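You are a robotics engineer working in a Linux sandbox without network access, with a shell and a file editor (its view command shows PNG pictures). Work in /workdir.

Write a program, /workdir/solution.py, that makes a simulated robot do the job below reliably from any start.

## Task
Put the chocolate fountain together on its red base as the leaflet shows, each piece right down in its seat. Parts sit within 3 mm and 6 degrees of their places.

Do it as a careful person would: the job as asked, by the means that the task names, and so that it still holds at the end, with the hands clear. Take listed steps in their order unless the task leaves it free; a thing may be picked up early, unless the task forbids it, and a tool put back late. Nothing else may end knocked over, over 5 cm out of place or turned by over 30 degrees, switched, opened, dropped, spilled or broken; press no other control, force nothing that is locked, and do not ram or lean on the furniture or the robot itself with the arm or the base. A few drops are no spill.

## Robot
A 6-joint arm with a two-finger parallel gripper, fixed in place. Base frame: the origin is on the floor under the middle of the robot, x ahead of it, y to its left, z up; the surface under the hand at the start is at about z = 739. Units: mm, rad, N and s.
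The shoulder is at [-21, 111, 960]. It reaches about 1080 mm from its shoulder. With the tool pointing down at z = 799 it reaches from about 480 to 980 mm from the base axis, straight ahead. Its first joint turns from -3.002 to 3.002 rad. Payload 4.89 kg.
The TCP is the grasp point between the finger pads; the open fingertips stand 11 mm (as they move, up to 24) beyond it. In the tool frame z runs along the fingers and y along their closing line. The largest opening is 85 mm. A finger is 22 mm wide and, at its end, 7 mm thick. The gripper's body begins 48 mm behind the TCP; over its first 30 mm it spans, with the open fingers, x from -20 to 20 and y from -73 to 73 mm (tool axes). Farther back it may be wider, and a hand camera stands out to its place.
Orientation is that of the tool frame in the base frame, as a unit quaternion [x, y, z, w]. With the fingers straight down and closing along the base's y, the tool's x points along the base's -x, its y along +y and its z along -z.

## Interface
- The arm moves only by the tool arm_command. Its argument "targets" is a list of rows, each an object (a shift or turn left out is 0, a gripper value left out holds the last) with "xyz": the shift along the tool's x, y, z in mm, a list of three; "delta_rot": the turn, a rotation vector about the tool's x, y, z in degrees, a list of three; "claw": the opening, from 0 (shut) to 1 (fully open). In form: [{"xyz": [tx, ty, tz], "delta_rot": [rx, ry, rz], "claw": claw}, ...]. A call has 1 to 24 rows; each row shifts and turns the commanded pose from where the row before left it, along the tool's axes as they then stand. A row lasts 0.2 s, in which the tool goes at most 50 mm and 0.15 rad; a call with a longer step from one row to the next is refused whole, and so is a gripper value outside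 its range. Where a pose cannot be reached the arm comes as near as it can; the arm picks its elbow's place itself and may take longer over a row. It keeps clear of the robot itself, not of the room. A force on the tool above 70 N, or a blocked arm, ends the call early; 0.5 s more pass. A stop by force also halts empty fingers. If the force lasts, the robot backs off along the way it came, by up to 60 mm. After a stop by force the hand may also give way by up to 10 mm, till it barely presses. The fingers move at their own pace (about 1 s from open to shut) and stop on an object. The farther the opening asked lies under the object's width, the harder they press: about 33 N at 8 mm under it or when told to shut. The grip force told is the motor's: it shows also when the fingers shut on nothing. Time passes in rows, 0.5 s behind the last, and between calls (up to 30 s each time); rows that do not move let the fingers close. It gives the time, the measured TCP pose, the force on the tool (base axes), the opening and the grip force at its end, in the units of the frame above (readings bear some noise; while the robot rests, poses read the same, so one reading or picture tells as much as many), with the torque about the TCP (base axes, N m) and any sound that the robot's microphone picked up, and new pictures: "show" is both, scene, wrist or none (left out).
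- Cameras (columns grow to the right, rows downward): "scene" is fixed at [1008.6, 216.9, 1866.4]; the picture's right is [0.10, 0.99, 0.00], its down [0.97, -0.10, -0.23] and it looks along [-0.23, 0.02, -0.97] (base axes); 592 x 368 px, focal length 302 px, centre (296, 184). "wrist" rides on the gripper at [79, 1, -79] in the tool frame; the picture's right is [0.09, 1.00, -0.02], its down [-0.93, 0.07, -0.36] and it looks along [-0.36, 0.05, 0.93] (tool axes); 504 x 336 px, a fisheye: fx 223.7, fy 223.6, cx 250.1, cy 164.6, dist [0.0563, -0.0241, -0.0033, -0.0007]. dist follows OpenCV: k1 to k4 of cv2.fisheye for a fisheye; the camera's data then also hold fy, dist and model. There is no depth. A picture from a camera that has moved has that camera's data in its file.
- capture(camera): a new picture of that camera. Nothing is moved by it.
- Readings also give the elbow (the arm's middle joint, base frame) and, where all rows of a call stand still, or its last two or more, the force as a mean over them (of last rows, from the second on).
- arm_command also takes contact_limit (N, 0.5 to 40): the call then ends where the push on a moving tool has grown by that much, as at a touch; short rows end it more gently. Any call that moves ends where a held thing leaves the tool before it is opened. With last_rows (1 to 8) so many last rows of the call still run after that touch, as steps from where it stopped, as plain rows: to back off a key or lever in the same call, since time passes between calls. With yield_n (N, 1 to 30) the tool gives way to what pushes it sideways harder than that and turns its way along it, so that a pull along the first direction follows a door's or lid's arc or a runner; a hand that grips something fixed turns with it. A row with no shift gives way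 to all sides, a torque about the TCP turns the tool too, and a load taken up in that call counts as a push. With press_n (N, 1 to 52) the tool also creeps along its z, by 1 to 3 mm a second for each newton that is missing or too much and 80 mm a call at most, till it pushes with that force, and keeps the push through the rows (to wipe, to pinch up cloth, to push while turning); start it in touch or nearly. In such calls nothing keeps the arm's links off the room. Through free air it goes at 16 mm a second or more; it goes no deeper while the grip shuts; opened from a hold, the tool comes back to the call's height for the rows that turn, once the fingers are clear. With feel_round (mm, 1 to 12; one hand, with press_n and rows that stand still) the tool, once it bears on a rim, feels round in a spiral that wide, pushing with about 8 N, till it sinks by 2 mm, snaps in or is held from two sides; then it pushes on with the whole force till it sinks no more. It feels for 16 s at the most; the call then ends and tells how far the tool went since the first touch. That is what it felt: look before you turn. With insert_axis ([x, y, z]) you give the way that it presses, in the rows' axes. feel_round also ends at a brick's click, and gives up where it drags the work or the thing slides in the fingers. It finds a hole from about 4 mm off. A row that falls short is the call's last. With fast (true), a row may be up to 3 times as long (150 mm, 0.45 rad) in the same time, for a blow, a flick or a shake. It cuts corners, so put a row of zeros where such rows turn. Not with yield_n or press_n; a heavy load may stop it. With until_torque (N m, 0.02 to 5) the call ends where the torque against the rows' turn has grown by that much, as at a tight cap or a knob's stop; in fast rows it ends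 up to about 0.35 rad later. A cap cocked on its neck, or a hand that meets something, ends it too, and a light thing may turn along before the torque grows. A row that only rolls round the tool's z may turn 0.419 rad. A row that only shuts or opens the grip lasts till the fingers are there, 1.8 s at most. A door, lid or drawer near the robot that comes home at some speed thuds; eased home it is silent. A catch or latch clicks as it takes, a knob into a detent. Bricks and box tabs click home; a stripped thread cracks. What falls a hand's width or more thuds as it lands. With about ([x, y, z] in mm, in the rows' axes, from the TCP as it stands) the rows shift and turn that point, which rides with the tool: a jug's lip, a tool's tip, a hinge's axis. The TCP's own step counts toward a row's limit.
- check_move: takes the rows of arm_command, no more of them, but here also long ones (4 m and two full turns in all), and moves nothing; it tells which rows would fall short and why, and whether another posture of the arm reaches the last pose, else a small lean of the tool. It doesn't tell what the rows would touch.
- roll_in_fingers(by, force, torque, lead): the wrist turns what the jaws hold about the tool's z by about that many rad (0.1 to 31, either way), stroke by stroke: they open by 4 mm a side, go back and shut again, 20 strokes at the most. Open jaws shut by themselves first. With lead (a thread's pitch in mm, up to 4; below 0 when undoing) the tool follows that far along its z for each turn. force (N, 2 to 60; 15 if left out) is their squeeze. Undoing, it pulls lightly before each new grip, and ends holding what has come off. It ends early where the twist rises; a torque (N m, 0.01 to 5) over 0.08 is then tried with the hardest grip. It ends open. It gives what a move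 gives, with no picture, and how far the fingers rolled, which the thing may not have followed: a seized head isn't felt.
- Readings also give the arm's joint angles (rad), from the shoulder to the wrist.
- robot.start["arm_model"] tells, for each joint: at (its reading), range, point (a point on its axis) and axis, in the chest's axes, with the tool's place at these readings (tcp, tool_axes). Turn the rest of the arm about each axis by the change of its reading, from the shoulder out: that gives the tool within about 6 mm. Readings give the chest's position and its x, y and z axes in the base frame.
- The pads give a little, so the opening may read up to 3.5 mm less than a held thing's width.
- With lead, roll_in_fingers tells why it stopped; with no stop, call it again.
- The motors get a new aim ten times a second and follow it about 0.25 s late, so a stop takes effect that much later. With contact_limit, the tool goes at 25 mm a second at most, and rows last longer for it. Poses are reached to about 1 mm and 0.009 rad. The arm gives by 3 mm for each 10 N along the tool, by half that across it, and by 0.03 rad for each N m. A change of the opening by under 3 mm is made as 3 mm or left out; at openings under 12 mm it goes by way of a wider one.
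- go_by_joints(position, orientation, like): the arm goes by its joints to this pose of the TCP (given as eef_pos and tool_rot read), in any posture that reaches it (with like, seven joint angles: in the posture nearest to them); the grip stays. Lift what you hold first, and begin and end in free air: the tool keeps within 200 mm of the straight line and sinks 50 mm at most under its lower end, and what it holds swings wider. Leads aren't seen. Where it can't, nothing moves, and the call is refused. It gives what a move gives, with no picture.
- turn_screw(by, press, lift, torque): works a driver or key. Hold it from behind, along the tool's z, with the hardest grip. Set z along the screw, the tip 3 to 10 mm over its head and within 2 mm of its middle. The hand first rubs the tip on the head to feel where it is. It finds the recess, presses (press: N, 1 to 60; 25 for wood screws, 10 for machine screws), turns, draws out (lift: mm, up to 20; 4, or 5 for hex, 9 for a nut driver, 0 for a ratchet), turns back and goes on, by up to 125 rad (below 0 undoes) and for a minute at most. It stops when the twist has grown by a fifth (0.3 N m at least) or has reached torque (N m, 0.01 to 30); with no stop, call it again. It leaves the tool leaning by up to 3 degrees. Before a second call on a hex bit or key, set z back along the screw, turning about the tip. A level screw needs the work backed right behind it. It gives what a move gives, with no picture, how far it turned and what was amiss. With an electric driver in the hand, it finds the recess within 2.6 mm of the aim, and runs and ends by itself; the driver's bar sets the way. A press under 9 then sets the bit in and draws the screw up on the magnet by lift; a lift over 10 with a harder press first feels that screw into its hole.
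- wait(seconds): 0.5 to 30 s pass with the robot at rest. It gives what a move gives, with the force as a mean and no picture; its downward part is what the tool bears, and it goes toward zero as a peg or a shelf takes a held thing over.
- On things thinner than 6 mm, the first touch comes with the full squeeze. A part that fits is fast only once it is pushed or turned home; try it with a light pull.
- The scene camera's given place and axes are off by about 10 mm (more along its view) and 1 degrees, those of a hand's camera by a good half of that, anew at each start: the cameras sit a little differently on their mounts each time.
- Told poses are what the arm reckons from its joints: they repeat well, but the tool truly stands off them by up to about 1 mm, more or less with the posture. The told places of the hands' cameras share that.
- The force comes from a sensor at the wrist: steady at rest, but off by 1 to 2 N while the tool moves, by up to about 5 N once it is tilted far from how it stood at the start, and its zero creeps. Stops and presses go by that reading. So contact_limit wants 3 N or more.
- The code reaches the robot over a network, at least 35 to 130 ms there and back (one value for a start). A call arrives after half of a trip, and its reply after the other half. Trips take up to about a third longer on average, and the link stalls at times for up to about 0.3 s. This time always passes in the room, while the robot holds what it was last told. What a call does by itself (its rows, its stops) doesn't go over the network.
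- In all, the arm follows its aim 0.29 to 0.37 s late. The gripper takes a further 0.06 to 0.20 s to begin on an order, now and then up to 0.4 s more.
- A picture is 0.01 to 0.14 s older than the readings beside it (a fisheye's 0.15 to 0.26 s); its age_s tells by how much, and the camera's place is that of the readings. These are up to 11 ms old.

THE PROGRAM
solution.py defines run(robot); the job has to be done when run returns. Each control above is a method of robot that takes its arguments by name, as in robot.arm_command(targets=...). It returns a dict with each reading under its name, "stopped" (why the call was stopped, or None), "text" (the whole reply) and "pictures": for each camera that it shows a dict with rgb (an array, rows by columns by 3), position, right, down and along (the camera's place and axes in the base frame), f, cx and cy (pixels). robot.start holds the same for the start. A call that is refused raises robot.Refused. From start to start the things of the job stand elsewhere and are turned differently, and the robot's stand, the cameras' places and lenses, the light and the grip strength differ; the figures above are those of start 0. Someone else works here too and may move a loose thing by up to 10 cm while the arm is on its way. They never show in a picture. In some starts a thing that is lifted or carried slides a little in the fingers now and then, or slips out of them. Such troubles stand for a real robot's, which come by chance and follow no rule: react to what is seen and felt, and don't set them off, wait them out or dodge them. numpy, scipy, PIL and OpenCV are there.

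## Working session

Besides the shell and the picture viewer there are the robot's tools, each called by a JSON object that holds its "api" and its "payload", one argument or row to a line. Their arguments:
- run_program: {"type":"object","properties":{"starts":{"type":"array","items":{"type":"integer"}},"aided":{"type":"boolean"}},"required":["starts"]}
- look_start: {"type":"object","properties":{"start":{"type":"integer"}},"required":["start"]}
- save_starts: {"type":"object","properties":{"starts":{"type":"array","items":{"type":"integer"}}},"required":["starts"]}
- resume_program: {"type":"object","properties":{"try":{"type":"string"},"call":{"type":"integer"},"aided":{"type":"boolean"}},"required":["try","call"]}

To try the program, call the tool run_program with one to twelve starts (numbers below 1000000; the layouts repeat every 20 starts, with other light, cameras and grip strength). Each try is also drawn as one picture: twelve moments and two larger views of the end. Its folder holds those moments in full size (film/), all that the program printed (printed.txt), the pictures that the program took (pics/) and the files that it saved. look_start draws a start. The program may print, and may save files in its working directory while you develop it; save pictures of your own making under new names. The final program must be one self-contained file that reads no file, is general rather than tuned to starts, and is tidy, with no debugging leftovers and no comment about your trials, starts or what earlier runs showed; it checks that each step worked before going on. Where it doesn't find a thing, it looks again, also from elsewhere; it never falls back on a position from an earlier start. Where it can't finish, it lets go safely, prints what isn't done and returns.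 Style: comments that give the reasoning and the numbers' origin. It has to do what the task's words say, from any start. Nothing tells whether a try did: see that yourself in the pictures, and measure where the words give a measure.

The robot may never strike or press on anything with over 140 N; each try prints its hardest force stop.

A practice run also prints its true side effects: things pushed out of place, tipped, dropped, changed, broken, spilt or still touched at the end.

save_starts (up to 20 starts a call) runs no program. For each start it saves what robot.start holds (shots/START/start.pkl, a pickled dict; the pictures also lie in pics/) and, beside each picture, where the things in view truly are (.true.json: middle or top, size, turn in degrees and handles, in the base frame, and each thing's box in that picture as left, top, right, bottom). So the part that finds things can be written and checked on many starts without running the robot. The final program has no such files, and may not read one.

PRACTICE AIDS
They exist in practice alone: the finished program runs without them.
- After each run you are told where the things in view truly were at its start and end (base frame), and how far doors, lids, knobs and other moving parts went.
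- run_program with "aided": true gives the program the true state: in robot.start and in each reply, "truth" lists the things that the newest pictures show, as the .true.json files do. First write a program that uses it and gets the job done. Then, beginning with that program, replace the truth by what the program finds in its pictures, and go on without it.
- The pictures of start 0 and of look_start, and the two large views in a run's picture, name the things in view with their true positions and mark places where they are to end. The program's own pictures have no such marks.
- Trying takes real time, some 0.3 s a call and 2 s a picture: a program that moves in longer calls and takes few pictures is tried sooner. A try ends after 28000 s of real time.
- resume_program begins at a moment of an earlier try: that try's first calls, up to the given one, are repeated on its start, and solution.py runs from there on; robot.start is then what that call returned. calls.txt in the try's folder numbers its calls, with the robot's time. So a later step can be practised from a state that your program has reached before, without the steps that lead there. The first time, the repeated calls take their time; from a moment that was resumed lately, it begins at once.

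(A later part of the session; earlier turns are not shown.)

```bash
cd /workdir && ls && wc -l src/*.py && cat src/a_base.py src/b_shapes.py
```

```text
__pycache__
dev
pics
runs
shots
solution.py
src
start0
   70 src/a_base.py
  191 src/b_shapes.py
  235 src/c_vision.py
  188 src/d_scene.py
  192 src/e_arm.py
  168 src/f_plan.py
  322 src/g_job.py
 1366 total
import collections
import functools
import itertools

import cv2
import numpy as np
from scipy import ndimage
from scipy.spatial import cKDTree
from scipy.spatial.transform import Rotation

UP = np.array([0.0, 0.0, 1.0])
TABLE_Z = 739.0  # as the task gives it; only a first guess, the cameras find the true heights
rad = np.radians


class Trouble(Exception):
    """A step did not go as planned."""


class Pose(collections.namedtuple("Pose", "tcp tool")):
    """The hand's grasp point and its axes (columns), in the base frame."""

    def shifted(self, by):
        return Pose(self.tcp + by, self.tool)


def first(pair):
    return pair[0]


def unit(v):
    v = np.asarray(v, float)
    return v / np.maximum(np.linalg.norm(v, axis=-1, keepdims=True), 1e-12)


def turn(rotvec):
    return Rotation.from_rotvec(rotvec).as_matrix()


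def heading(azimuth):
    return np.array([np.cos(azimuth), np.sin(azimuth), 0.0])


def azimuth_of(v):
    return np.arctan2(v[1], v[0])


def level_length(v):
    return np.hypot(v[..., 0], v[..., 1])


def angle_between(a, b):
    return np.arctan2(np.linalg.norm(np.cross(a, b)), a @ b)


def swing(a, b):
    """The shortest turn that takes direction a to direction b."""
    return turn(unit(np.cross(a, b)) * angle_between(a, b))


def leaning(azimuth, lean):
    """Tool axes that point down and by lean towards azimuth, the camera trailing underneath."""
    return turn(UP * azimuth) @ turn((0, np.pi - lean, 0))


def grid_points(centre, reach, step, z):
    line = np.arange(-reach, reach + 0.1, step)
    return np.stack(np.meshgrid(centre[0] + line, centre[1] + line, [z], indexing="ij"), -1)[:, :, 0]


# ------------------------------------------------------------------------------ the pieces

class Shape:
    """A solid of revolution.

    The profile (radius, height) runs anticlockwise round the section; SHARP marks the
    corners that show as circles in a picture.  tilts are the angles (degrees) at which its
    axis can come to rest, and flight is a helix (radius, lowest and highest point, turns).
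    """

    def __init__(self, colour, tilts, profile, flight=None):
        self.colour, self.tilts, self.flight = colour, tilts, flight
        self.corners = np.array([p[:2] for p in profile], float)
        self.sides = list(zip(self.corners, np.roll(self.corners, -1, axis=0)))
        self.radius, self.height = self.corners.max(axis=0)
        self.sharp = [SHARP in p[2:] for p in profile]
        skin = [self.curve(r, z, z, 1, 8.0)[0] for a, b in self.sides
                for r, z in np.linspace(a, b, int(np.linalg.norm(b - a) / 8) + 1, endpoint=False)]
        self.skin = np.vstack(skin + ([self.curve(*flight, 8.0)[0]] if flight else []))

    @staticmethod
    def curve(r, z0, z1, turns, spacing):
        sweep = 2 * np.pi * turns
        t = np.linspace(0, 1, int(np.clip(abs(sweep) * r / spacing, 8, 120)), endpoint=False)
        cos, sin = np.cos(sweep * t), np.sin(sweep * t)
        return (np.column_stack([r * cos, r * sin, z0 + (z1 - z0) * t]),
                unit(np.column_stack([-r * sweep * sin, r * sweep * cos, z1 - z0 + 0 * t])))

    def outline(self, eye, spacing):
        """Points and tangents of the sharp edges, and of the silhouette as seen from eye."""
        lines = [self.curve(*self.flight, spacing)] if self.flight else []
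        for i, ((r0, z0), (r1, z1)) in enumerate(self.sides):
            # A rounded corner shows where just one of its two faces is turned to the eye.
            ring, tangents = self.curve(r0, z0, z0, 1, spacing)
            outward = ring[:, :2] @ eye[:2] / max(r0, 1e-6) - r0
            before, after = (outward * dz > (eye[2] - z0) * dr
                             for dr, dz in ((r0, z0) - self.corners[i - 1], (r1 - r0, z1 - z0)))
            shown = (self.sharp[i] | (before != after)) & (r0 > 0)
            lines.append((ring[shown], tangents[shown]))
            if z1 - z0 < 1.5:
                continue
            # A sight line grazes a cone where the cone's normal is square to it.
            cosine = (r0 + (eye[2] - z0) * (r1 - r0) / (z1 - z0)) / max(np.hypot(*eye[:2]), 1e-6)
            if abs(cosine) > 0.98:
                continue
            n = int(np.hypot(r1 - r0, z1 - z0) / spacing) + 1
            for side in (-1, 1):
                out = heading(np.arctan2(eye[1], eye[0]) + side * np.arccos(cosine))
                along = out * (r1 - r0) + UP * (z1 - z0)
                lines.append((out * r0 + UP * z0 + np.outer(np.arange(n) + 0.5, along / n),
                              np.tile(unit(along), (n, 1))))
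        return map(np.vstack, zip(*lines))

    def hides(self, eye, points):
        """Which of the points lie behind this solid."""
        way, far = unit(eye - points), np.linalg.norm(eye - points, axis=1)[:, None]
        r0, z0 = self.corners.T
        dr, dz = (np.roll(self.corners, -1, axis=0) - self.corners).T
        dz = np.where(np.abs(dz) < 0.01, 0.01, dz)  # a flat ring is a very blunt cone
        # At distance t along a sight line each cone's radius is r + k t; the line meets the
        # cone where its own distance from the axis equals that.
        r, k = r0 + (points[:, 2:] - z0) * dr / dz, way[:, 2:] * dr / dz
        a = (way[:, :2] ** 2).sum(1)[:, None] - k * k
        b = (way[:, :2] * points[:, :2]).sum(1)[:, None] - r * k
        c = (points[:, :2] ** 2).sum(1)[:, None] - r * r
        hidden = np.zeros(len(points), bool)
        with np.errstate(invalid="ignore", divide="ignore"):
            root = np.sqrt(b * b - a * c)
            for t in ((root - b) / a, (-root - b) / a):
                share = (points[:, 2:] + t * way[:, 2:] - z0) / dz
                hidden |= ((t > 0.7) & (t < far) & (share >= 0) & (share <= 1)).any(1)
        return hidden

    def depth(self, rise):
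        """How far the lowest point lies under the middle, if the axis' z is rise."""
        r, z = self.corners.T
        return np.max(r * np.sqrt(max(1 - rise ** 2, 0)) - (z - self.height / 2) * rise)


def tier_profile(rim):
    dome = [(18.2 + (rim - 18.2) * share, z) for share, z in ((0.94, 5), (0.77, 11.5), (0.45, 17))]
    return [(10.2, 8, SHARP), (rim, 0, SHARP), *dome, (18.2, 19.9, SHARP), (18.2, 35.6, SHARP),
            (15.3, 35.6), (14.4, 34.5, SHARP), (14.4, 25.6), (10.2, 25.6, SHARP)]


# The sections were measured from calibrated close-ups of one set.  Other sets differ from it
# by one common factor, which is fitted together with the camera's mount.  The small tilts are
# those of a piece that stands on the mat's edge.
SHARP = "sharp"
SHAPES = {
    "base": Shape("red", (0,), [
        (0, 0), (69.8, 0.5, SHARP), (74.8, 5), (68, 48), (64.8, 53.5), (62.2, 56, SHARP),
        (12.9, 55.8, SHARP), (12.6, 65.4, SHARP), (3.6, 65.4), (3.6, 79), (2.6, 80.4, SHARP), (0, 80.4)]),
    "basin": Shape("grey", (0, 5), [
        (14.7, 0, SHARP), (66, 0), (70.7, 3.1, SHARP), (89.7, 37.6, SHARP), (84.8, 37.1, SHARP),
        (69.5, 5.5, SHARP), (19.1, 2.6, SHARP), (19.1, 26.1, SHARP), (15.3, 26.1), (14.4, 25, SHARP)]),
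    "auger": Shape("grey", (0, 90), [
        (0, 0), (9, 0, SHARP), (9, 16.8, SHARP), (4.5, 16.8), (4.5, 164.3, SHARP), (0, 164.3)],
        flight=(9, 19, 157, 7.02)),
    "column piece": Shape("brown", (0, 10, 90, 180), [
        (10.2, 0, SHARP), (13.6, 0.2, SHARP), (13.8, 8.8), (18.0, 8.8, SHARP), (18.1, 40.9, SHARP),
        (15.3, 40.9), (14.4, 39.9, SHARP), (14.4, 31.2, SHARP), (10.2, 31.2, SHARP)]),
    "large tier": Shape("grey", (0, 10), tier_profile(60.3)),
    "medium tier": Shape("grey", (0, 10), tier_profile(48.7)),
    "small tier": Shape("grey", (0, 10), tier_profile(36.8)),
    "crown": Shape("brown", (0, 10, 67, 180), [
        (10.2, 0, SHARP), (13.6, 0.1, SHARP), (13.7, 8.6), (17.9, 8.6, SHARP), (17.9, 19.9, SHARP),
        (25.2, 28.5, SHARP), (23.3, 29.5, SHARP), (16, 21.1), (10.2, 21.1, SHARP)]),
}

# The leaflet's steps, after the base as step 0: the piece, the step whose piece carries it,
# and the height of its foot on that piece's profile when it is right down.
STEPS = [
    ("base", None, None),
    ("basin", 0, 56.3),
    ("auger", 0, 65.5),
    ("column piece", 1, 17.3),
    ("large tier", 3, 24.0),
    ("column piece", 4, 26.8),
    ("medium tier", 5, 24.0),
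    ("column piece", 6, 26.8),
    ("small tier", 7, 24.0),
    ("crown", 8, 27.0),
]


class Rig:
    """What is calibrated once in a run: the error of the hand camera's told pose (a turn and
    a shift in its own axes) and the size of this set of pieces."""

    def __init__(self):
        self.mount = np.zeros(6)
        self.scale = 1.0


class Part:
    """A piece at a pose: its middle, and its axes with z from foot to top."""

    def __init__(self, kind, rig, middle, axes=np.eye(3)):
        self.kind, self.shape, self.rig = kind, SHAPES[kind], rig
        self.middle, self.axes = np.array(middle, float), axes
        self.views = []  # the pictures that have shown it at this pose

    def posed(self, middle, axes):
        return Part(self.kind, self.rig, middle, axes)

    def in_hand(self, pose):
        """The same part, given in the tool frame of a hand at pose."""
        return self.posed((self.middle - pose.tcp) @ pose.tool, pose.tool.T @ self.axes)

    def carried_to(self, pose):
        """The reverse of in_hand."""
        return self.posed(pose.tcp + pose.tool @ self.middle, pose.tool @ self.axes)

    def flipped(self):
        return self.posed(self.middle, self.axes * (1, -1, -1))

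    @property
    def axis(self):
        return self.axes[:, 2]

    @property
    def tilt(self):
        return angle_between(self.axis, UP)

    def to_world(self, points):
        return self.middle + self.rig.scale * (points - UP * self.shape.height / 2) @ self.axes.T

    def to_own(self, points):
        return (points - self.middle) @ self.axes / self.rig.scale + UP * self.shape.height / 2

    def at(self, height):
        """The point of the axis at this height of the profile."""
        return self.to_world(UP * height)

    def skin(self):
        return self.to_world(self.shape.skin)


def seat_on(stack):
    """The next piece, as it is to sit on this stack."""
    kind, carrier, height = STEPS[len(stack)]
    rig = stack[0].rig
    return Part(kind, rig, stack[carrier].at(height) + UP * rig.scale * SHAPES[kind].height / 2)


def headroom(stack):
    """How far above its seat the next piece's foot passes the top of all that stands."""
    return max(part.at(part.shape.height)[2] for part in stack) - seat_on(stack).at(0)[2]
```

```bash
cd /workdir && cat src/c_vision.py src/d_scene.py
```

```text
# ---------------------------------------------------------------------------------- seeing

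# The support (see below) that a new find needs, and that a known piece needs to count as unmoved.
FOUND, STILL_THERE = 0.45, 0.35


def finger_reach(opening):
    """How far the fingertips stand beyond the TCP: they swing forward as they close."""
    return np.interp(opening, (0, 36, 60, 85), (24, 23, 19.5, 11))


def chroma(rgb):
    """Log ratios of red and of blue to green, which shadows leave alone, and the brightness."""
    smooth = cv2.GaussianBlur(rgb.astype(np.float32), (0, 0), 0.8)
    red, green, blue = np.moveaxis(np.log(smooth + 8), -1, 0)  # + 8 calms the noise in the dark
    return np.dstack([red - green, blue - green, smooth.mean(-1)])


def lookup(image, pixels):
    x, y = np.moveaxis(np.rint(pixels).astype(int), -1, 0)
    return image[np.clip(y, 0, image.shape[0] - 1), np.clip(x, 0, image.shape[1] - 1)]


class View:
    """A picture of the hand camera, with the hand's state and the parts that may hide others."""

    def __init__(self, picture, pose, opening, rig, parts=()):
        self.data, self.pose, self.opening, self.rig, self.parts = picture, pose, opening, rig, parts
        self.rgb = picture["rgb"].astype(np.float32)
        u, _, v = np.linalg.svd(np.column_stack([picture[k] for k in ("right", "down", "along")]))
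        self.told_axes = u @ v
        # Edge directions as doubled angles: an outline that lies on edges scores 1, one on
        # plain or cluttered ground 0.  Slopes under 5 grey levels a pixel count as grain.
        dy, dx = np.gradient(cv2.GaussianBlur(self.rgb, (0, 0), 0.8), axis=(0, 1))
        self.edges = ((dx + 1j * dy) ** 2).sum(-1) / ((dx * dx + dy * dy).sum(-1) + 5.0 ** 2)

    @property
    def eye(self):
        return self.data["position"] + self.told_axes @ self.rig.mount[3:]

    @property
    def axes(self):
        return self.told_axes @ turn(self.rig.mount[:3])

    def project(self, points):
        d = self.data
        v = (points - self.eye) @ self.axes
        r = np.maximum(np.hypot(v[..., 0], v[..., 1]), 1e-9)
        t = np.minimum(np.arctan2(r, v[..., 2]), 1.4)  # beyond this the lens formula folds back
        k = t * np.polyval([*d["dist"][::-1], 1], t * t) / r
        return np.stack([d["cx"] + d["f"] * k * v[..., 0], d["cy"] + d["fy"] * k * v[..., 1]], -1)

    def shows(self, points):
        """Which points lie in the lit part of the picture and not behind a finger."""
        d, (height, width) = self.data, self.rgb.shape[:2]
        x, y = np.moveaxis(self.project(points), -1, 0)
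        seen = (x > 4) & (x < width - 5) & (y > 4) & (y < height - 5)
        seen &= np.hypot(x - d["cx"], y - d["cy"]) < 0.47 * width
        eye, way = (self.eye - self.pose.tcp) @ self.pose.tool, (points - self.eye) @ self.pose.tool
        half, tip = self.opening / 2, finger_reach(self.opening)
        pad = ((-13, half - 1.5, tip - 42), (13, half + 15, tip + 2))
        links = ((-22, min(half - 6, 14), -80), (22, 75, tip - 35))
        for box, side in itertools.product((pad, links), (-1, 1)):
            t = (np.multiply(box, (1, side, 1)) - eye) / (way[..., None, :] + 1e-12)
            enter, leave = t.min(-2).max(-1), t.max(-2).min(-1)
            seen &= ~((enter < leave) & (enter < 1) & (leave > 0))
        return seen

    def outline(self, part):
        """The part's visible edge points 2.5 px apart, their pixels and their normals."""
        eye = part.to_own(self.eye)
        spacing = 2.5 * np.linalg.norm(self.eye - part.middle) / self.data["f"]
        own, tangents = part.shape.outline(eye, spacing)
        points = part.to_world(own)
        keep = ~part.shape.hides(eye, own) & self.shows(points)
        sight = unit(part.middle - self.eye)
        for other in self.parts:
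            reach = sum(np.hypot(p.shape.radius, p.shape.height / 2) for p in (part, other))
            itself = other.kind == part.kind and np.linalg.norm(other.middle - part.middle) < 30
            if not itself and np.linalg.norm(np.cross(other.middle - self.eye, sight)) < reach:
                keep &= ~other.shape.hides(other.to_own(self.eye), other.to_own(points))
        points = points[keep]
        pixels = self.project(points)
        along = unit(self.project(points + 0.1 * tangents[keep] @ part.axes.T) - pixels)
        normals = along[:, ::-1] * (1, -1)
        # Edges under 2 px apart blur into one, and the outer one has the more contrast.
        outward = normals * np.sign(((pixels - self.project(part.middle)) * normals).sum(1))[:, None]
        pairs = cKDTree(pixels).query_pairs(2.2, output_type="ndarray")
        i, j = np.vstack([pairs, pairs[:, ::-1]]).T
        inner = i[((pixels[j] - pixels[i]) * outward[i]).sum(1) > 0.1]
        return [np.delete(values, inner, axis=0) for values in (points, pixels, normals)]

    def agreement(self, pixels, normals):
        """How well the picture's edges run along an outline, point by point (-1 to 1)."""
        return (lookup(self.edges, pixels) * (normals @ (1, -1j)) ** 2).real

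    def edge_offsets(self, pixels, normals, reach):
        """How far along each normal the best colour edge lies, and how clear it is (0 to 1)."""
        steps = np.arange(-reach - 1.5, reach + 1.6, 0.5)
        line = pixels[:, None] + steps[:, None] * normals[:, None]
        aside = (normals[:, ::-1] * (1, -1))[:, None]
        colours = sum(cv2.remap(self.rgb, (line + k * aside).astype(np.float32), None, cv2.INTER_LINEAR,
                                borderMode=cv2.BORDER_REPLICATE) for k in (-1, 0, 1)) / 3
        colours = ndimage.gaussian_filter1d(colours, 1.0, axis=1, mode="nearest")
        slope = np.linalg.norm(colours[:, 2:] - colours[:, :-2], axis=2)
        before, here, after = slope[:, :-2], slope[:, 1:-1], slope[:, 2:]
        peak = (here > before) & (here >= after)
        at = steps[2:-2] + 0.25 * (after - before) / np.maximum(2 * here - before - after, 1e-6)
        clear = peak * here ** 2 / (here ** 2 + 8.0 ** 2)
        best = np.arange(len(line)), np.argmax(clear * np.exp(-(steps[2:-2] / reach) ** 2), axis=1)
        return np.where(peak, at, 0)[best], clear[best]

    def colours(self):
        """Masks of the colours that matter, for pictures from well above the table.

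        Light and colour cast vary, so they are judged against the wood and the mat in this
        same picture.  They are loose: they only propose places for the edges to confirm.
        """
        tint = chroma(self.rgb)
        red, blue, light = np.moveaxis(tint, -1, 0)
        ground = grid_points(self.eye[:2], 400, 10, TABLE_Z).reshape(-1, 3)
        ground = ground[self.shows(ground) & (np.hypot(ground[:, 0], ground[:, 1]) > 450)]
        ground = lookup(tint, self.project(ground))
        warm = ground[(ground[:, 0] - ground[:, 1] > 0.25) & (ground[:, 0] < 0.5)]
        wood = np.median(warm, axis=0) if len(warm) > 20 else (0.2, -0.4, 180)
        teal = red < min(-0.1, 0.35 * np.percentile(red, 10))
        bare = (np.hypot(red - wood[0], (blue - wood[1]) / 1.5) < 0.1) & (light > 0.65 * wood[2])
        return {"teal": teal,
                "red": (red > 0.55) & (light > 0.25 * wood[2]),
                "brown": (light < 0.5 * wood[2]) & (red > 0) & (red - blue > 0.3 * light / wood[2]),
                "grey": ~teal & ~bare & (red < 0.22) & (blue > -0.33) & (light > 0.2 * wood[2])}

    def has(self, colour, points):
        return lookup(self.colours[colour], self.project(points))


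def colour_share(views, colour, points):
    """For each point, the share of the views showing it in which it has that colour."""
    seen = np.array([view.shows(points) for view in views])
    hits = np.array([view.has(colour, points) for view in views])
    return (seen & hits).sum(0) / np.maximum(seen.sum(0), 1)


def support(part, views):
    """How well the pictures bear out a pose: near 0 for a wrong one, 0.5 and up for a right one."""
    votes = np.concatenate([view.agreement(*view.outline(part)[1:]) for view in views])
    # A handful of points proves nothing, hence the 10.  The auger's flight hides part of
    # the outline that its section predicts.
    return votes.sum() / (len(votes) + 10) * (1.25 if part.shape.flight else 1)


def fit(parts, views, reaches=(4, 3, 2, 2, 1.5, 1.5), slack=5.0, sway=0.2, calibrate=False):
    """Moves the parts, and with calibrate the rig too, till their outlines lie on the edges.

    This is Gauss-Newton with edges sought within reaches (px); slack (mm) and sway (rad) say
    how far the given poses are trusted.
    """
    rig = views[0].rig
    # The task gives the mount's error as some 0.6 degrees and 6 mm; sizes vary by some percent.
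    spread = np.r_[np.repeat((0.015, 6, 0.05), (3, 3, 1)) * (1 if calibrate else 1e-6),
                   np.tile((slack, slack, slack, sway, sway, 0.5), len(parts))]
    moved = np.r_[rig.mount, rig.scale - 1.02, np.zeros(6 * len(parts))] * calibrate
    for reach in reaches:
        matrix, pull = np.diag(spread ** -2.0), -moved / spread ** 2
        for view, (i, part) in itertools.product(views, enumerate(parts)):
            points, pixels, normals = view.outline(part)
            if len(points) < 8:
                continue
            offsets, clear = view.edge_offsets(pixels, normals, reach)
            weights = 2 * clear / (1 + (3 * offsets / reach) ** 2)  # a clear edge is good to 0.7 px
            slope = np.column_stack([((view.project(points + 0.01 * d) - pixels) * normals).sum(1) / 0.01
                                     for d in np.eye(3)])
            arms = points - part.middle
            jacobian = np.column_stack([np.cross(slope, points - view.eye) @ view.axes, -slope @ view.told_axes,
                                        (slope * arms).sum(1) / rig.scale, slope, np.cross(arms, slope) @ part.axes])
            index = np.r_[:7, 7 + 6 * i:13 + 6 * i]
            matrix[np.ix_(index, index)] += jacobian.T @ (jacobian * weights[:, None])
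            pull[index] += jacobian.T @ (weights * offsets)
        step = spread * np.linalg.solve(matrix * np.outer(spread, spread), pull * spread)
        moved += step
        if calibrate:
            rig.mount, rig.scale = rig.mount + step[:6], rig.scale + step[6]
        for part, change in zip(parts, step[7:].reshape(-1, 6)):
            part.middle, part.axes = part.middle + change[:3], part.axes @ turn(change[3:])


def slide(part, views, across, up):
    """The best shift of a part within across and up (mm), as (support, shifted part)."""
    pixel = min(np.linalg.norm(view.eye - part.middle) / view.data["f"] for view in views)
    xy, z = (np.linspace(-r, r, 2 * int(r / pixel / 1.3) + 1) * (r > 1.3 * pixel) for r in (across, up))
    shifts = np.stack(np.meshgrid(xy, xy, z), -1).reshape(-1, 3)
    votes, count = -1e-3 * np.linalg.norm(shifts, axis=1), 10  # of shifts that look alike, the least
    for view in views:
        _, pixels, normals = view.outline(part)
        thin = len(pixels) // 150 + 1
        # Over a short way the outline only shifts in the picture, and many shifts look alike.
        moves = np.rint(view.project(part.middle + shifts) - view.project(part.middle)) @ (1, 1j)
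        moves, which = np.unique(moves, return_inverse=True)
        moved = pixels[::thin] + np.column_stack([moves.real, moves.imag])[:, None]
        votes += thin * view.agreement(moved, normals[::thin]).sum(1)[which]
        count += len(pixels)
    return votes.max() / count, part.posed(part.middle + shifts[votes.argmax()], part.axes)


def best_pose(guesses, views, across, up, keep=3):
    """Slides each guess to its best place, fits the most promising, and gives (support, part)."""
    slid = sorted((slide(guess, views, across, up) for guess in guesses), key=first)[-keep:]
    found = []
    for _, part in slid + [slide(guesses[0], views, 0, 0)]:
        fit([part], views)
        found.append((support(part, views), part))
    return max(found, key=first)


def is_there(part, views):
    """False if the pictures show enough of the part's place to tell that it is gone."""
    if sum(len(view.outline(part)[0]) for view in views) < 25:
        return True
    score, now = best_pose([part], views, 5, 0)
    if score < 0.5: log("   there?", part, score, len(views), now.middle - part.middle)  #DBG
    return score > STILL_THERE


def tipped(tilts):
    """Axes tipped by each of the tilts (degrees), in directions close enough for fit to bridge."""
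    return [turn(heading(a) * rad(tilt)) for tilt in tilts
            for a in rad(np.arange(0, 360, 360 if tilt % 180 == 0 else 60 if tilt < 20 else 22.5))]


def nearest(views, point, count):
    return sorted((view for view in views if view.shows(point)),
                  key=lambda view: np.linalg.norm(view.eye - point))[:count]


# ------------------------------------------------------------------------------- the table

MAT_THICKNESS, MAT_HALF = 11.0, (131, 412)  # measured like the pieces, and scaled with them
LEAFLET_HALF, LEAFLET_LEAN = (148.5, 210), rad(60)  # an A3 sheet on an easel


def blobs(share, grid, radius, stretch=np.zeros(3)):
    """The spots where a disc, drawn out by stretch to both sides, stands out from its surround,
    as (contrast, spot), the clearest first."""
    step = grid[1, 0, 0] - grid[0, 0, 0]
    around = grid_points((0, 0), (radius + level_length(stretch) + 25) // step * step, step, 0)
    along = np.clip(around @ stretch / max(stretch @ stretch, 1), -1, 1)
    distance = level_length(around - along[..., None] * stretch)
    disc, ring = distance <= radius, np.abs(distance - radius - 17) < 8
    score = cv2.filter2D(share.astype(float), -1, disc / disc.sum() - ring / ring.sum())
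    peaks = (score == ndimage.maximum_filter(score, int(2 * max(radius, 18) / step))) & (score > 0.15)
    return sorted(zip(score[peaks], grid[peaks]), key=first, reverse=True)


def base_hints(picture):
    """Where the fixed camera sees a red disc of the base's size; good to some 30 mm."""
    grid = grid_points((750, 0), 700, 10, TABLE_Z + 60)
    v = (grid - picture["position"]) @ np.column_stack([picture[k] for k in ("right", "down", "along")])
    pixels = (picture["cx"], picture["cy"]) + picture["f"] * v[..., :2] / v[..., 2:]
    red = lookup(chroma(picture["rgb"])[..., 0], pixels)
    return [spot for _, spot in blobs(np.clip((red - 0.35) / 0.3, 0, 1), grid, 70)[:3]]


def rectangle(half_x, half_y, step):
    x, y = (np.linspace(-half, half, int(2 * half / step) + 2) for half in (half_x, half_y))
    return np.stack(np.meshgrid(x, y, [0.0]), -1).reshape(-1, 3)


def find_sheet(views, colour, middle, axes, half, sway):
    """Middle and axes of a plain rectangle within 200 mm and sway (rad) of a guess.

    It is sought from coarse to fine, by the length of border that has the colour just inside
    and not just outside.
    """
    border = rectangle(*half, 40)
    outward = np.trunc(border / (*half, 1) * 1.001)
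    border, outward = border[outward.any(1)], outward[outward.any(1)]
    for step, reach, sway in ((25, 200, sway), (12, 24, sway / 4), (5, 10, sway / 12), (2.5, 7.5, sway / 24)):
        places = grid_points(middle, reach, step, middle[2]).reshape(-1, 1, 3)
        best = []
        for turned in (turn(UP * a) @ axes for a in np.linspace(-sway, sway, 7)):
            inner, outer = (places + (border + k * step * outward) @ turned.T for k in (-1, 1))
            length = sum(view.shows(inner) & view.has(colour, inner) & view.shows(outer) & ~view.has(colour, outer)
                         for view in views).sum(1)
            best.append((length.max(), places[length.argmax(), 0], turned))
        _, middle, axes = max(best, key=first)
    return middle, axes


class Scene:
    """Where the things are, as far as the pictures have shown."""

    def __init__(self):
        self.rig = Rig()
        self.stack = []  # the base and what is seated on it
        self.loose = []
        self.overview = []  # the latest pictures of the whole table
        self.fixtures = np.zeros((0, 3))  # points on the leaflet and over the shirt

    @property
    def parts(self):
        return self.stack + self.loose

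    @property
    def foot(self):
        """The middle of the base's underside, which stands on the mat."""
        return self.stack[0].at(0)

    def missing(self):
        return collections.Counter(map(first, STEPS)) - collections.Counter(part.kind for part in self.parts)

    def obstacles(self, parts):
        return cKDTree(np.vstack([self.fixtures] + [part.skin() for part in parts]))

    def find_base(self, views, hint):
        grid = grid_points(hint, 300, 5, TABLE_Z + 55)
        for _, spot in blobs(colour_share(views, "red", grid), grid, 70)[:1]:
            score, base = best_pose([Part("base", self.rig, spot)], views, 12, 20)
            if score > FOUND:
                fit([base], views, slack=20, sway=0.01, calibrate=True)
                self.stack = [base]

    def find_fixtures(self, views):
        """Maps what stands between the robot and the mat: the leaflet and a teal shirt."""
        table_z = self.foot[2] - MAT_THICKNESS
        half = np.multiply(MAT_HALF, self.rig.scale)
        mat, axes = find_sheet(views, "teal", self.foot, np.eye(3), half, rad(24))
        grid = grid_points(mat, 600, 15, table_z + 20)
        behind = (grid - mat) @ axes[:, 0] < -half[0] - 25
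        shirt = grid[ndimage.binary_opening((colour_share(views, "teal", grid) > 0.7) & behind)]
        guess = mat + axes @ (-250, 325, LEAFLET_HALF[0] * np.sin(LEAFLET_LEAN) - MAT_THICKNESS)
        middle, axes = find_sheet(views, "grey", guess, axes @ turn((0, LEAFLET_LEAN, 0)), LEAFLET_HALF, rad(12))
        leaflet = middle + rectangle(*np.add(LEAFLET_HALF, 3), 10) @ axes.T  # its place is good to 3 mm
        self.fixtures = np.vstack([leaflet] + [shirt + UP * z for z in (0, 25, 50, 75, 100)])

    def is_threaded(self, part):
        """Whether the part is on the fountain's axis and no higher than the auger's top."""
        top = max(p.at(p.shape.height)[2] for p in self.stack)
        return level_length(part.at(0) - self.foot) < 8 and part.at(0)[2] < top and part.tilt < rad(25)

    def guesses(self, kind, count, views):
        """For each of the likeliest free spots, the rough poses that a piece may have there."""
        shape = SHAPES[kind]
        views = [view for view in views if view.eye[2] > self.foot[2] + 200]
        grid = grid_points(self.foot, 650, 5, self.foot[2] - MAT_THICKNESS / 2)  # on the mat or beside it
        taken = cKDTree(self.obstacles(self.parts).data[:, :2])

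        def share(*heights):
            return np.mean([colour_share(views, shape.colour, grid + UP * h) for h in heights], 0)

        def likeliest(spots):
            free = [(spot, postures) for _, spot, postures in sorted(spots, key=first, reverse=True)
                    if taken.query(spot[:2])[0] > 5 and 400 < level_length(spot) < 1200]
            return [[Part(kind, self.rig, spot + UP * shape.depth(axes[2, 2]), axes) for axes in postures]
                    for spot, postures in free[:count]]

        if not shape.flight:
            return likeliest((*blob, tipped(shape.tilts)) for blob in blobs(share(shape.height / 2), grid, shape.radius))
        # The auger shows as a streak, and its flight makes its turn about its own axis matter.
        spins = [turn(UP * a) for a in rad(range(0, 360, 60))]
        standing, lying = share(*np.linspace(0.2, 0.9, 4) * shape.height), share(shape.radius)
        return (likeliest((*blob, spins) for blob in blobs(standing, grid, shape.radius))
                + likeliest((*blob, [swing(UP, way * heading(a)) @ spin for way in (1, -1) for spin in spins])
                            for a in rad(range(0, 180, 6))
                            for blob in blobs(lying, grid, shape.radius, heading(a) * shape.height / 2)[:count]))

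    def search(self, views):
        """Adds the missing pieces that these pictures show; at each spot the best match wins."""
        found = [(support(part, nearest(views, part.middle, 5) or views), part) for part in self.loose]
        for tries in (2, 6):
            wanted = self.missing()
            # A poor match may be another piece, so its spot stays open to the search.
            self.loose = [part for score, part in found if part in self.loose and score > 0.6]
            for kind, count in wanted.items():
                spots = self.guesses(kind, count + tries, views)
                if kind == STEPS[len(self.stack)][0]:
                    seat = seat_on(self.stack)
                    spots.append([seat.posed(seat.middle + UP * z, seat.axes)
                                  for z in np.arange(0, headroom(self.stack), 10)])
                near = [(guesses, nearest(views, guesses[0].middle, 5)) for guesses in spots]
                fits = [best_pose(guesses, views, 14, 7) for guesses, views in near if views]
                for score, part in fits: log("cand", part, score)  #DBG
                found += [(score, part) for score, part in fits if score > FOUND]
            self.loose = []
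            for _, part in sorted(found, key=first, reverse=True):
                if self.missing()[part.kind] and all(
                        level_length(part.middle - other.middle) > max(part.shape.radius, other.shape.radius)
                        for other in self.loose):
                    part.views = part.views or nearest(views, part.middle, 5)
                    self.loose.append(part)
            for view in views:
                view.parts = self.parts

    def update(self, views):
        """Brings all poses up to date with new pictures of the whole table."""
        widest = self.stack[:2][-1]  # from above, the basin hides the base
        around = grid_points(widest.middle, 120, 30, widest.middle[2]).reshape(-1, 3)
        if support(widest, views) < FOUND:
            score, now = best_pose([widest.posed(spot, widest.axes) for spot in around], views, 15, 0)
            log("  fountain moved", score, now.middle - widest.middle)  #DBG
            if score < FOUND:
                raise Trouble("the fountain is not to be seen")
            self.stack = [p.posed(p.middle + (now.middle - widest.middle) * (1, 1, 0), p.axes) for p in self.stack]
            for part in self.stack:
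                part.views = list(views)
            for view in views:
                view.parts = self.parts
        # What lies lower in the stack is hidden, and held by the piece on top.
        while len(self.stack) > 2 and not is_there(self.stack[-1], views):
            self.stack.pop()
        self.loose = [part for part in self.loose if is_there(part, nearest(views, part.middle, 3))]
        self.search(views)

    def free_spots(self, radius):
        """Places on the bare mat with room for a piece of that radius, the roomiest first."""
        grid = grid_points(self.foot, 500, 10, self.foot[2])
        mat = 10 * ndimage.distance_transform_edt(colour_share(self.overview, "teal", grid) > 0.5)
        clear = cKDTree(self.obstacles(self.parts).data[:, :2]).query(grid[..., :2])[0]
        # The mat only has to carry the piece; other things should also leave 40 mm for the fingers.
        grid, room = grid[::4, ::4], np.minimum(mat, clear - 40)[::4, ::4]
        return grid[room > radius + 10][np.argsort(-room[room > radius + 10])]
```

```bash
cd /workdir && cat src/e_arm.py src/f_plan.py
```

```text
# --------------------------------------------------------------------------------- the arm

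# The arm's lengths, from robot.start["arm_model"].
SHOULDER = np.array([60.0, 0.0, 960.0])
UPPER_ARM, UPPER_ASIDE, FOREARM, WRIST_ASIDE, WRIST_LINK, HAND_LENGTH = 425, 138, 392, 134, 100, 242
# Upper arm, elbow, forearm and the three wrist housings, rounded up.
LINK_RADII = np.repeat((62, 64, 58, 55, 55, 55), 20)
ROOMY = 60  # clearances beyond this are not told apart


def wrist_frame(tcp, forward):
    """The wrist's centre, the elbow's axis, and the tool's x if the last joint stood at zero."""
    centre = tcp - HAND_LENGTH * forward
    out = centre - SHOULDER
    hinge = heading(azimuth_of(out) + np.arccos(min(WRIST_ASIDE / level_length(out), 1)))
    return centre, hinge, unit(np.cross(hinge, forward))


def roll_of(pose):
    x, y, _ = wrist_frame(pose.tcp, pose.tool[:, 2])[2] @ pose.tool
    return np.arctan2(-y, x)


def arm_points(pose):
    """Points along the middle of the links, elbow up, or None if the pose is out of reach."""
    forward = pose.tool[:, 2]
    centre, hinge, back = wrist_frame(pose.tcp, forward)
    wrist = centre + WRIST_LINK * back
    end = wrist - WRIST_ASIDE * hinge
    span, along = np.linalg.norm(end - SHOULDER), unit(end - SHOULDER)
    # Stay off the straight elbow, the last joint's stops (3.05 rad) and the straight wrist.
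    if not 220 < span < UPPER_ARM + FOREARM - 12 or abs(roll_of(pose)) > 2.9 or abs(hinge @ forward) > 0.85:
        return None
    bend = np.arccos((UPPER_ARM ** 2 + span ** 2 - FOREARM ** 2) / (2 * UPPER_ARM * span))
    elbow = SHOULDER + UPPER_ARM * (np.cos(bend) * along + np.sin(bend) * np.cross(along, hinge))
    # The joints' housings stand out a little beyond the links' ends.
    links = [(SHOULDER + UPPER_ASIDE * hinge, elbow + UPPER_ASIDE * hinge), (elbow + (UPPER_ASIDE + 30) * hinge, elbow),
             (elbow, end), (end - 15 * hinge, wrist), (wrist + 20 * back, centre),
             (centre - 20 * forward, centre + 90 * forward)]
    return np.vstack([np.linspace(a, b, 20) for a, b in links])


def hand_boxes(opening, camera):
    """The hand's +y half as boxes (low and high corner) in the tool frame."""
    half, tip = opening / 2, finger_reach(opening)
    x, y, z = camera
    return np.array([
        ((-11, half, tip - 38), (11, half + 12, tip)),  # pad
        ((-14, half, tip - 55), (14, half + 25, tip - 38)),  # finger
        ((-20, 14, -80), (20, 73, tip - 55)),  # links
        ((-20, 0, -80), (20, 40, -48)),  # palm
        ((-37, 0, -150), (37, 45, -78)),  # body
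        ((-54, 0, -115), (-32, 16, -77)),  # connector
        ((x - 13, 0, z - 30), (x + 18, abs(y) + 15, z + 2)),  # camera
        ((37, 0, z - 35), (x, 16, z - 10)),  # its bracket
    ])


def path(start, goal, step):
    """Poses from start (left out) to goal, at most step mm and 0.003 step rad apart.

    The last joint's angle is interpolated, so the hand never turns through that joint's stop.
    """
    rolls = roll_of(start), roll_of(goal)
    for count in range(int(np.linalg.norm(goal.tcp - start.tcp) / step) + 1, 400, 2):
        poses = [start]
        for t in np.arange(1, count + 1) / count:
            tcp = start.tcp + t * (goal.tcp - start.tcp)
            z = unit(start.tool[:, 2] + t * (goal.tool[:, 2] - start.tool[:, 2]))
            x = turn(z * np.interp(t, (0, 1), rolls)) @ wrist_frame(tcp, z)[2]
            poses.append(Pose(tcp, np.column_stack([x, np.cross(z, x), z])))
            if np.trace(poses[-2].tool.T @ poses[-1].tool) < 1 + 2 * np.cos(0.003 * step):
                break
        else:
            return poses[1:]
    raise Trouble("the wrist cannot make that turn")


def raised(pose, height):
    """The pose lifted to a height, and drawn in towards the shoulder as far as reach demands."""
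    pose = pose.shifted(UP * max(height - pose.tcp[2], 0))
    inward = -heading(azimuth_of(pose.tcp))
    options = (pose.shifted(inward * d) for d in range(0, 300, 20))
    return next((p for p in options if arm_points(p.shifted(-10 * inward)) is not None), pose)


class Arm:
    """Moves the robot, always planning from the measured pose, and knows what the hand holds."""

    def __init__(self, robot, scene):
        self.robot, self.scene, self.reading = robot, scene, robot.start
        self.camera = (robot.start["pictures"]["wrist"]["position"] - self.pose.tcp) @ self.pose.tool
        self.held = None  # a Part in the tool frame

    @property
    def pose(self):
        return Pose(np.array(self.reading["eef_pos"], float), Rotation.from_quat(self.reading["tool_rot"]).as_matrix())

    @property
    def opening(self):
        return self.reading["grip_width"]

    @property
    def push(self):
        """The upward force on the hand."""
        return self.reading["ft_force"][2]

    def clearance(self, pose, opening, obstacles, held=None):
        """The gap (mm) that arm, hand and held piece leave at a pose; below 0 if out of reach."""
        links, boxes = arm_points(pose), hand_boxes(opening, self.camera)
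        # Only the fingers may come down to the mat.
        lowest = pose.tcp[2] + (boxes[2:] * pose.tool[2])[..., ::2].min(1).sum(1).min()
        if links is None or (self.scene.stack and lowest < self.scene.foot[2] + 5):
            return -1
        gap = np.min(np.minimum(obstacles.query(links, distance_upper_bound=ROOMY + 70)[0],
                                links[:, 2] - TABLE_Z) - LINK_RADII)
        near = (obstacles.data[obstacles.query_ball_point(pose.tcp - 65 * pose.tool[:, 2], 120 + ROOMY)]
                - pose.tcp) @ pose.tool
        near[:, 1] = np.abs(near[:, 1])
        for low, high in boxes:
            gap = np.linalg.norm(near - np.clip(near, low, high), axis=1).min(initial=gap)
        if held:
            gap = obstacles.query(held.carried_to(pose).skin(), distance_upper_bound=ROOMY)[0].min(initial=gap)
        return min(gap, ROOMY)

    def note(self, reading):
        self.reading = reading
        if reading.get("sound"): log("  sound", reading["sound"])  #DBG
        # Over the fountain, fingers that have lost a piece close on the 18 mm of the auger.
        if self.held and self.opening < (5 if self.held.shape.flight else 24):
            kind, self.held = self.held.kind, None
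            log("  SLIP at", self.pose, self.opening, reading["stopped"])  #DBG
            raise Trouble(f"the {kind} slipped out of the fingers")

    def follow(self, poses, **limits):
        """Runs one row for each pose, and tells whether the hand got through unhindered."""
        for start in range(0, len(poses), 24):  # a call takes 24 rows
            chain = [self.pose] + poses[start:start + 24]
            rows = [{"xyz": ((b.tcp - a.tcp) @ a.tool).tolist(),
                     "delta_rot": Rotation.from_matrix(a.tool.T @ b.tool).as_rotvec(degrees=True).tolist()}
                    for a, b in zip(chain, chain[1:])]
            self.note(self.robot.arm_command(targets=rows, **limits))
            if self.reading["stopped"] or np.linalg.norm(self.pose.tcp - chain[-1].tcp) > 15:
                log("  stopped:", str(self.reading["stopped"])[11:50], self.pose, "short", chain[-1].tcp - self.pose.tcp, "F", self.reading["ft_force"])  #DBG
                return False
        return True

    def creep(self, goal, step=5.0, force=5.0):
        """Goes straight and slowly, and tells whether it got there without a touch.

        The force reading is off by up to 2 N in motion, so 5 N is the lightest sure touch.
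        """
        return self.follow(path(self.pose, goal, step), contact_limit=float(np.clip(force, 5, 40)))

    def route(self, goal):
        """The corners of the lowest way to goal that leaves room, or else of the roomiest."""
        obstacles = self.scene.obstacles(self.scene.parts)
        start, best = self.pose, (-np.inf, None)
        ends = [(p.tcp, self.clearance(p, self.opening, obstacles, self.held)) for p in (start, goal)]
        for height in [0, *np.arange(min(start.tcp[2], goal.tcp[2]) + 50, 1250, 50)]:
            stops = [start] + [raised(p, height) for p in (start, goal) if p.tcp[2] < height] + [goal]
            spare = np.inf
            for pose in (p for a, b in zip(stops, stops[1:]) for p in path(a, b, 25)):
                # Near its ends a way cannot be roomier than they are.
                wanted = min(40, *(gap - 3 + 0.1 * np.linalg.norm(pose.tcp - tcp) for tcp, gap in ends))
                gap = self.clearance(pose, self.opening, obstacles, self.held)
                spare = min(spare, gap / max(wanted, 1))
                if spare <= best[0]:
                    break
            best = max(best, (spare, stops), key=first)
            if spare >= 1:
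                break
        if best[0] < 0.5:
            raise Trouble("there is no clear way for the arm")
        return best[1]

    def travel(self, goal):
        stops, step = self.route(goal), 15 if self.held else 40  # pieces are carried gently
        if not self.follow([p for a, b in zip(stops, stops[1:]) for p in path(a, b, step)]):
            raise Trouble("the arm was stopped on its way")

    def set_opening(self, width):
        self.note(self.robot.arm_command(targets=[{"claw": min(width / 85, 1)}]))

    def look(self):
        self.note(self.robot.wait(seconds=0.5))  # pictures lag the readings by up to 0.26 s
        parts = self.scene.parts + ([self.held.carried_to(self.pose)] if self.held else [])
        picture = self.robot.capture(camera="wrist")["pictures"]["wrist"]
        dump(View(picture, self.pose, self.opening, self.scene.rig, parts))  #DBG
        return View(picture, self.pose, self.opening, self.scene.rig, parts)


# -------------------------------------------------------------------------------- planning

# For each piece: the width that the pads close on, how far down its profile the fingertips
# may reach, and the leans to try, best first.  The auger stands up to 126 mm above the grip,
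# and passes the hand's connector once the hand leans by 42 degrees; the camera then also sees
# piece and seat from the side.  Over 25 degrees it would come down on the basin's rim.
LEANS = (42, 34, 26, 13, 0)
Grip = collections.namedtuple("Grip", "width lowest leans")
GRIPS = {
    "basin": Grip(38.2, 8.0, (25, 13, 0)),
    "auger": Grip(18.0, 100.0, LEANS + (55, 68)),
    "column piece": Grip(36.2, 13.5, LEANS + (52, 62)),
    "large tier": Grip(36.4, 22.0, LEANS),
    "medium tier": Grip(36.4, 22.0, LEANS),
    "small tier": Grip(36.4, 22.0, LEANS),
    "crown": Grip(50.4, 12.0, LEANS + (52, 62)),
}
GRIP_DEPTH, PAD = 12.0, 11.0  # a piece is held this far beyond the TCP, and this far from the pads' edges
TIGHT = 5.0  # the least gap that a planned grip may leave
LIFT = 70.0  # clears the other loose pieces, and lets the camera see a whole one


def open_width(part):
    """10 mm of air on either side; more for the auger, which falls over at a touch."""
    return max(GRIPS[part.kind].width * part.rig.scale, 36) + 20


def gripping(part, point, tool):
    """The pose with the pads at that point, or as much higher as keeps their corners off the ground."""
    corner = PAD * (abs(tool[2, 0]) + abs(tool[2, 2]))
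    room = GRIPS[part.kind].width / 2 - 2 if part.tilt > rad(45) else np.inf
    return Pose(point + UP * max(corner - room, 0) - GRIP_DEPTH * tool[:, 2], tool)


def firm_grips(part):
    """Poses that hold a piece across its hub, so that it can be seated, as (demerit, pose)."""
    grip = GRIPS[part.kind]
    for (demerit, lean), turned in itertools.product(enumerate(rad(grip.leans)), rad(range(0, 360, 15))):
        tool = swing(UP, part.axis) @ leaning(azimuth_of(part.axis) + turned, lean)
        if abs(tool[2, 1]) < 0.2:  # the fingers have to close level
            yield demerit, gripping(part, part.at(grip.lowest) + part.axis * PAD * (np.cos(lean) + np.sin(lean)), tool)


def makeshift_grips(part):
    """Poses that hold a piece well enough to move it or turn it over, as (demerit, pose)."""
    if part.tilt < rad(45):
        for demerit, pose in firm_grips(part):
            yield demerit, pose
            # With just the pads' corners on it the arm is less stretched, and its elbow higher.
            yield demerit + 8, pose.shifted(7 * UP - 11 * heading(azimuth_of(pose.tool[:, 2])))
        return
    overturned = part.tilt > rad(135)
    # An overturned piece is held from 11 mm up, which is over the crown's flare.
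    point = part.at(part.shape.height - 11) + UP * PAD * np.sqrt(2) if overturned else part.middle
    for (demerit, lean), turned in itertools.product(enumerate((42, 30, -48) if overturned else (0, 20, -25, 35, -48)),
                                                     rad(range(0, 360, 15 if overturned else 90))):
        yield demerit, gripping(part, point, leaning(azimuth_of(part.axis) + turned, rad(lean)))


def carrying(held, foot, tool):
    """The pose nearest to these tool axes that holds the piece upright with its foot there."""
    tool = swing(tool @ held.axis, UP) @ tool
    return Pose(foot - tool @ held.at(0), tool)


def hover_height(stack):
    """Well over the auger, and high enough for the camera to see the seat under a tier's rim."""
    return max(headroom(stack) + 40, 100)


class Planner:
    """Chooses hand poses by the room they leave."""

    def __init__(self, arm, scene):
        self.arm, self.scene = arm, scene
        self.used = []  # earlier grips; one that comes up again has not worked

    def way_up(self, part):
        """The corners of the way on which a piece is lifted: it has to clear the basin's overhang."""
        near = level_length(part.skin() - self.scene.foot).min() < SHAPES["basin"].radius + 30
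        aside = near and len(self.scene.stack) > 1 and level_length(part.middle - self.scene.foot) > 80
        return [0 * UP, 25 * UP, LIFT * UP + aside * 35 * heading(azimuth_of(part.middle - self.scene.foot))]

    def rank(self, options, part, obstacles, way, least=TIGHT):
        """The poses that keep clear of the obstacles all along a way, roomy and untwisted first."""
        rated = []
        for demerit, pose in options:
            gap = ROOMY
            for shift in way:
                if gap >= least:
                    gap = min(gap, self.arm.clearance(pose.shifted(shift), open_width(part), obstacles))
            if gap >= least:
                demerit += 3 * sum(np.linalg.norm(pose.tcp - used.tcp) < 20 and np.trace(pose.tool.T @ used.tool) > 2.8
                                   for used in self.used)
                rated.append((min(gap, 30) - 3 * abs(roll_of(pose)) - 4 * demerit, pose))
        return [pose for _, pose in sorted(rated, key=first, reverse=True)]

    def seating(self, held, stack, loose):
        """The best pose in which the held piece sits on the stack, or None."""
        foot = seat_on(stack).at(0)
        options = [(abs(a), carrying(held, foot, leaning(azimuth_of(foot) + a, 0)))
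                   for a in rad([0, -20, 20, -45, 45, -70, 70, -100, 100])]
        ranked = self.rank(options, held, self.scene.obstacles(stack + loose), np.linspace(0, UP * hover_height(stack), 6))
        return ranked[0] if ranked and held.axis[2] < -0.2 else None

    def fetching(self, part, stack, loose, least=TIGHT):
        """The best grip on a loose piece with which it can also be seated, or None."""
        others = [p for p in loose if p is not part]
        tried = set()
        for pose in self.rank(firm_grips(part), part, self.scene.obstacles(stack + others), self.way_up(part), least):
            held = part.in_hand(pose)
            lean = round(held.axis[2], 2)
            if lean not in tried and self.seating(held, stack, others):
                return pose
            tried.add(lean)
        return None

    def choices(self, stack, loose):
        """The loose pieces that would do for the next step, the easiest first."""
        choices = [p for p in loose if p.kind == STEPS[len(stack)][0]]
        return ([p for p in choices if self.scene.is_threaded(p)]
                or sorted(choices, key=lambda p: (p.tilt > rad(45), level_length(p.middle))))

    def next_piece(self, stack, loose):
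        """A piece for the next step and its grip, or None if none can be fetched."""
        grips = ((part, self.fetching(part, stack, loose)) for part in self.choices(stack, loose))
        return next((pair for pair in grips if pair[1]), None)

    def stranded(self):
        """Plays the remaining steps through; gives the first pieces that cannot be fetched
        at their turn, and the stack as it will then stand."""
        stack, loose = list(self.scene.stack), list(self.scene.loose)
        while len(stack) < len(STEPS):
            fetch = self.next_piece(stack, loose)
            if not fetch:
                return self.choices(stack, loose), stack
            loose.remove(fetch[0])
            stack.append(seat_on(stack))
        return [], stack

    def resting(self, held, loose, later_stack):
        """A pose that sets the held piece on the mat, upright or else on its side, where it can
        be fetched for later_stack; or None."""
        plumb, obstacles = leaning(0, 0), self.scene.obstacles(self.scene.stack + loose)
        endwise = abs(held.axis[1]) > 0.5
        for axis in [plumb @ held.axis * (1, 1, 0)] if endwise else (UP, heading(0), heading(np.pi)):
            tools = [turn(UP * a) @ swing(plumb @ held.axis, axis) @ plumb for a in rad(range(0, 360, 30))]
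            depth, reach = (held.shape.depth(rise) * held.rig.scale for rise in (axis[2], 1 - axis[2]))
            for spot in self.scene.free_spots(reach)[:10]:
                options = [(0, Pose(spot + UP * depth - tool @ held.middle, tool)) for tool in tools]
                for pose in self.rank(options, held, obstacles, np.linspace(0, UP * LIFT, 3)):
                    if self.fetching(held.carried_to(pose), later_stack, loose, least=20):
                        return pose
        return None

    def shifting(self):
        """A stranded piece, a grip with which it can be moved to a better place, and the stack
        that it is meant for; or None."""
        scene, (parts, later_stack) = self.scene, self.stranded()
        for part in parts:
            others = [p for p in scene.loose if p is not part]
            obstacles = scene.obstacles(scene.stack + others)
            for grip in self.rank(makeshift_grips(part), part, obstacles, self.way_up(part))[:6]:
                if not scene.is_threaded(part) and self.resting(part.in_hand(grip), others, later_stack):
                    return part, grip, later_stack
        return None
```

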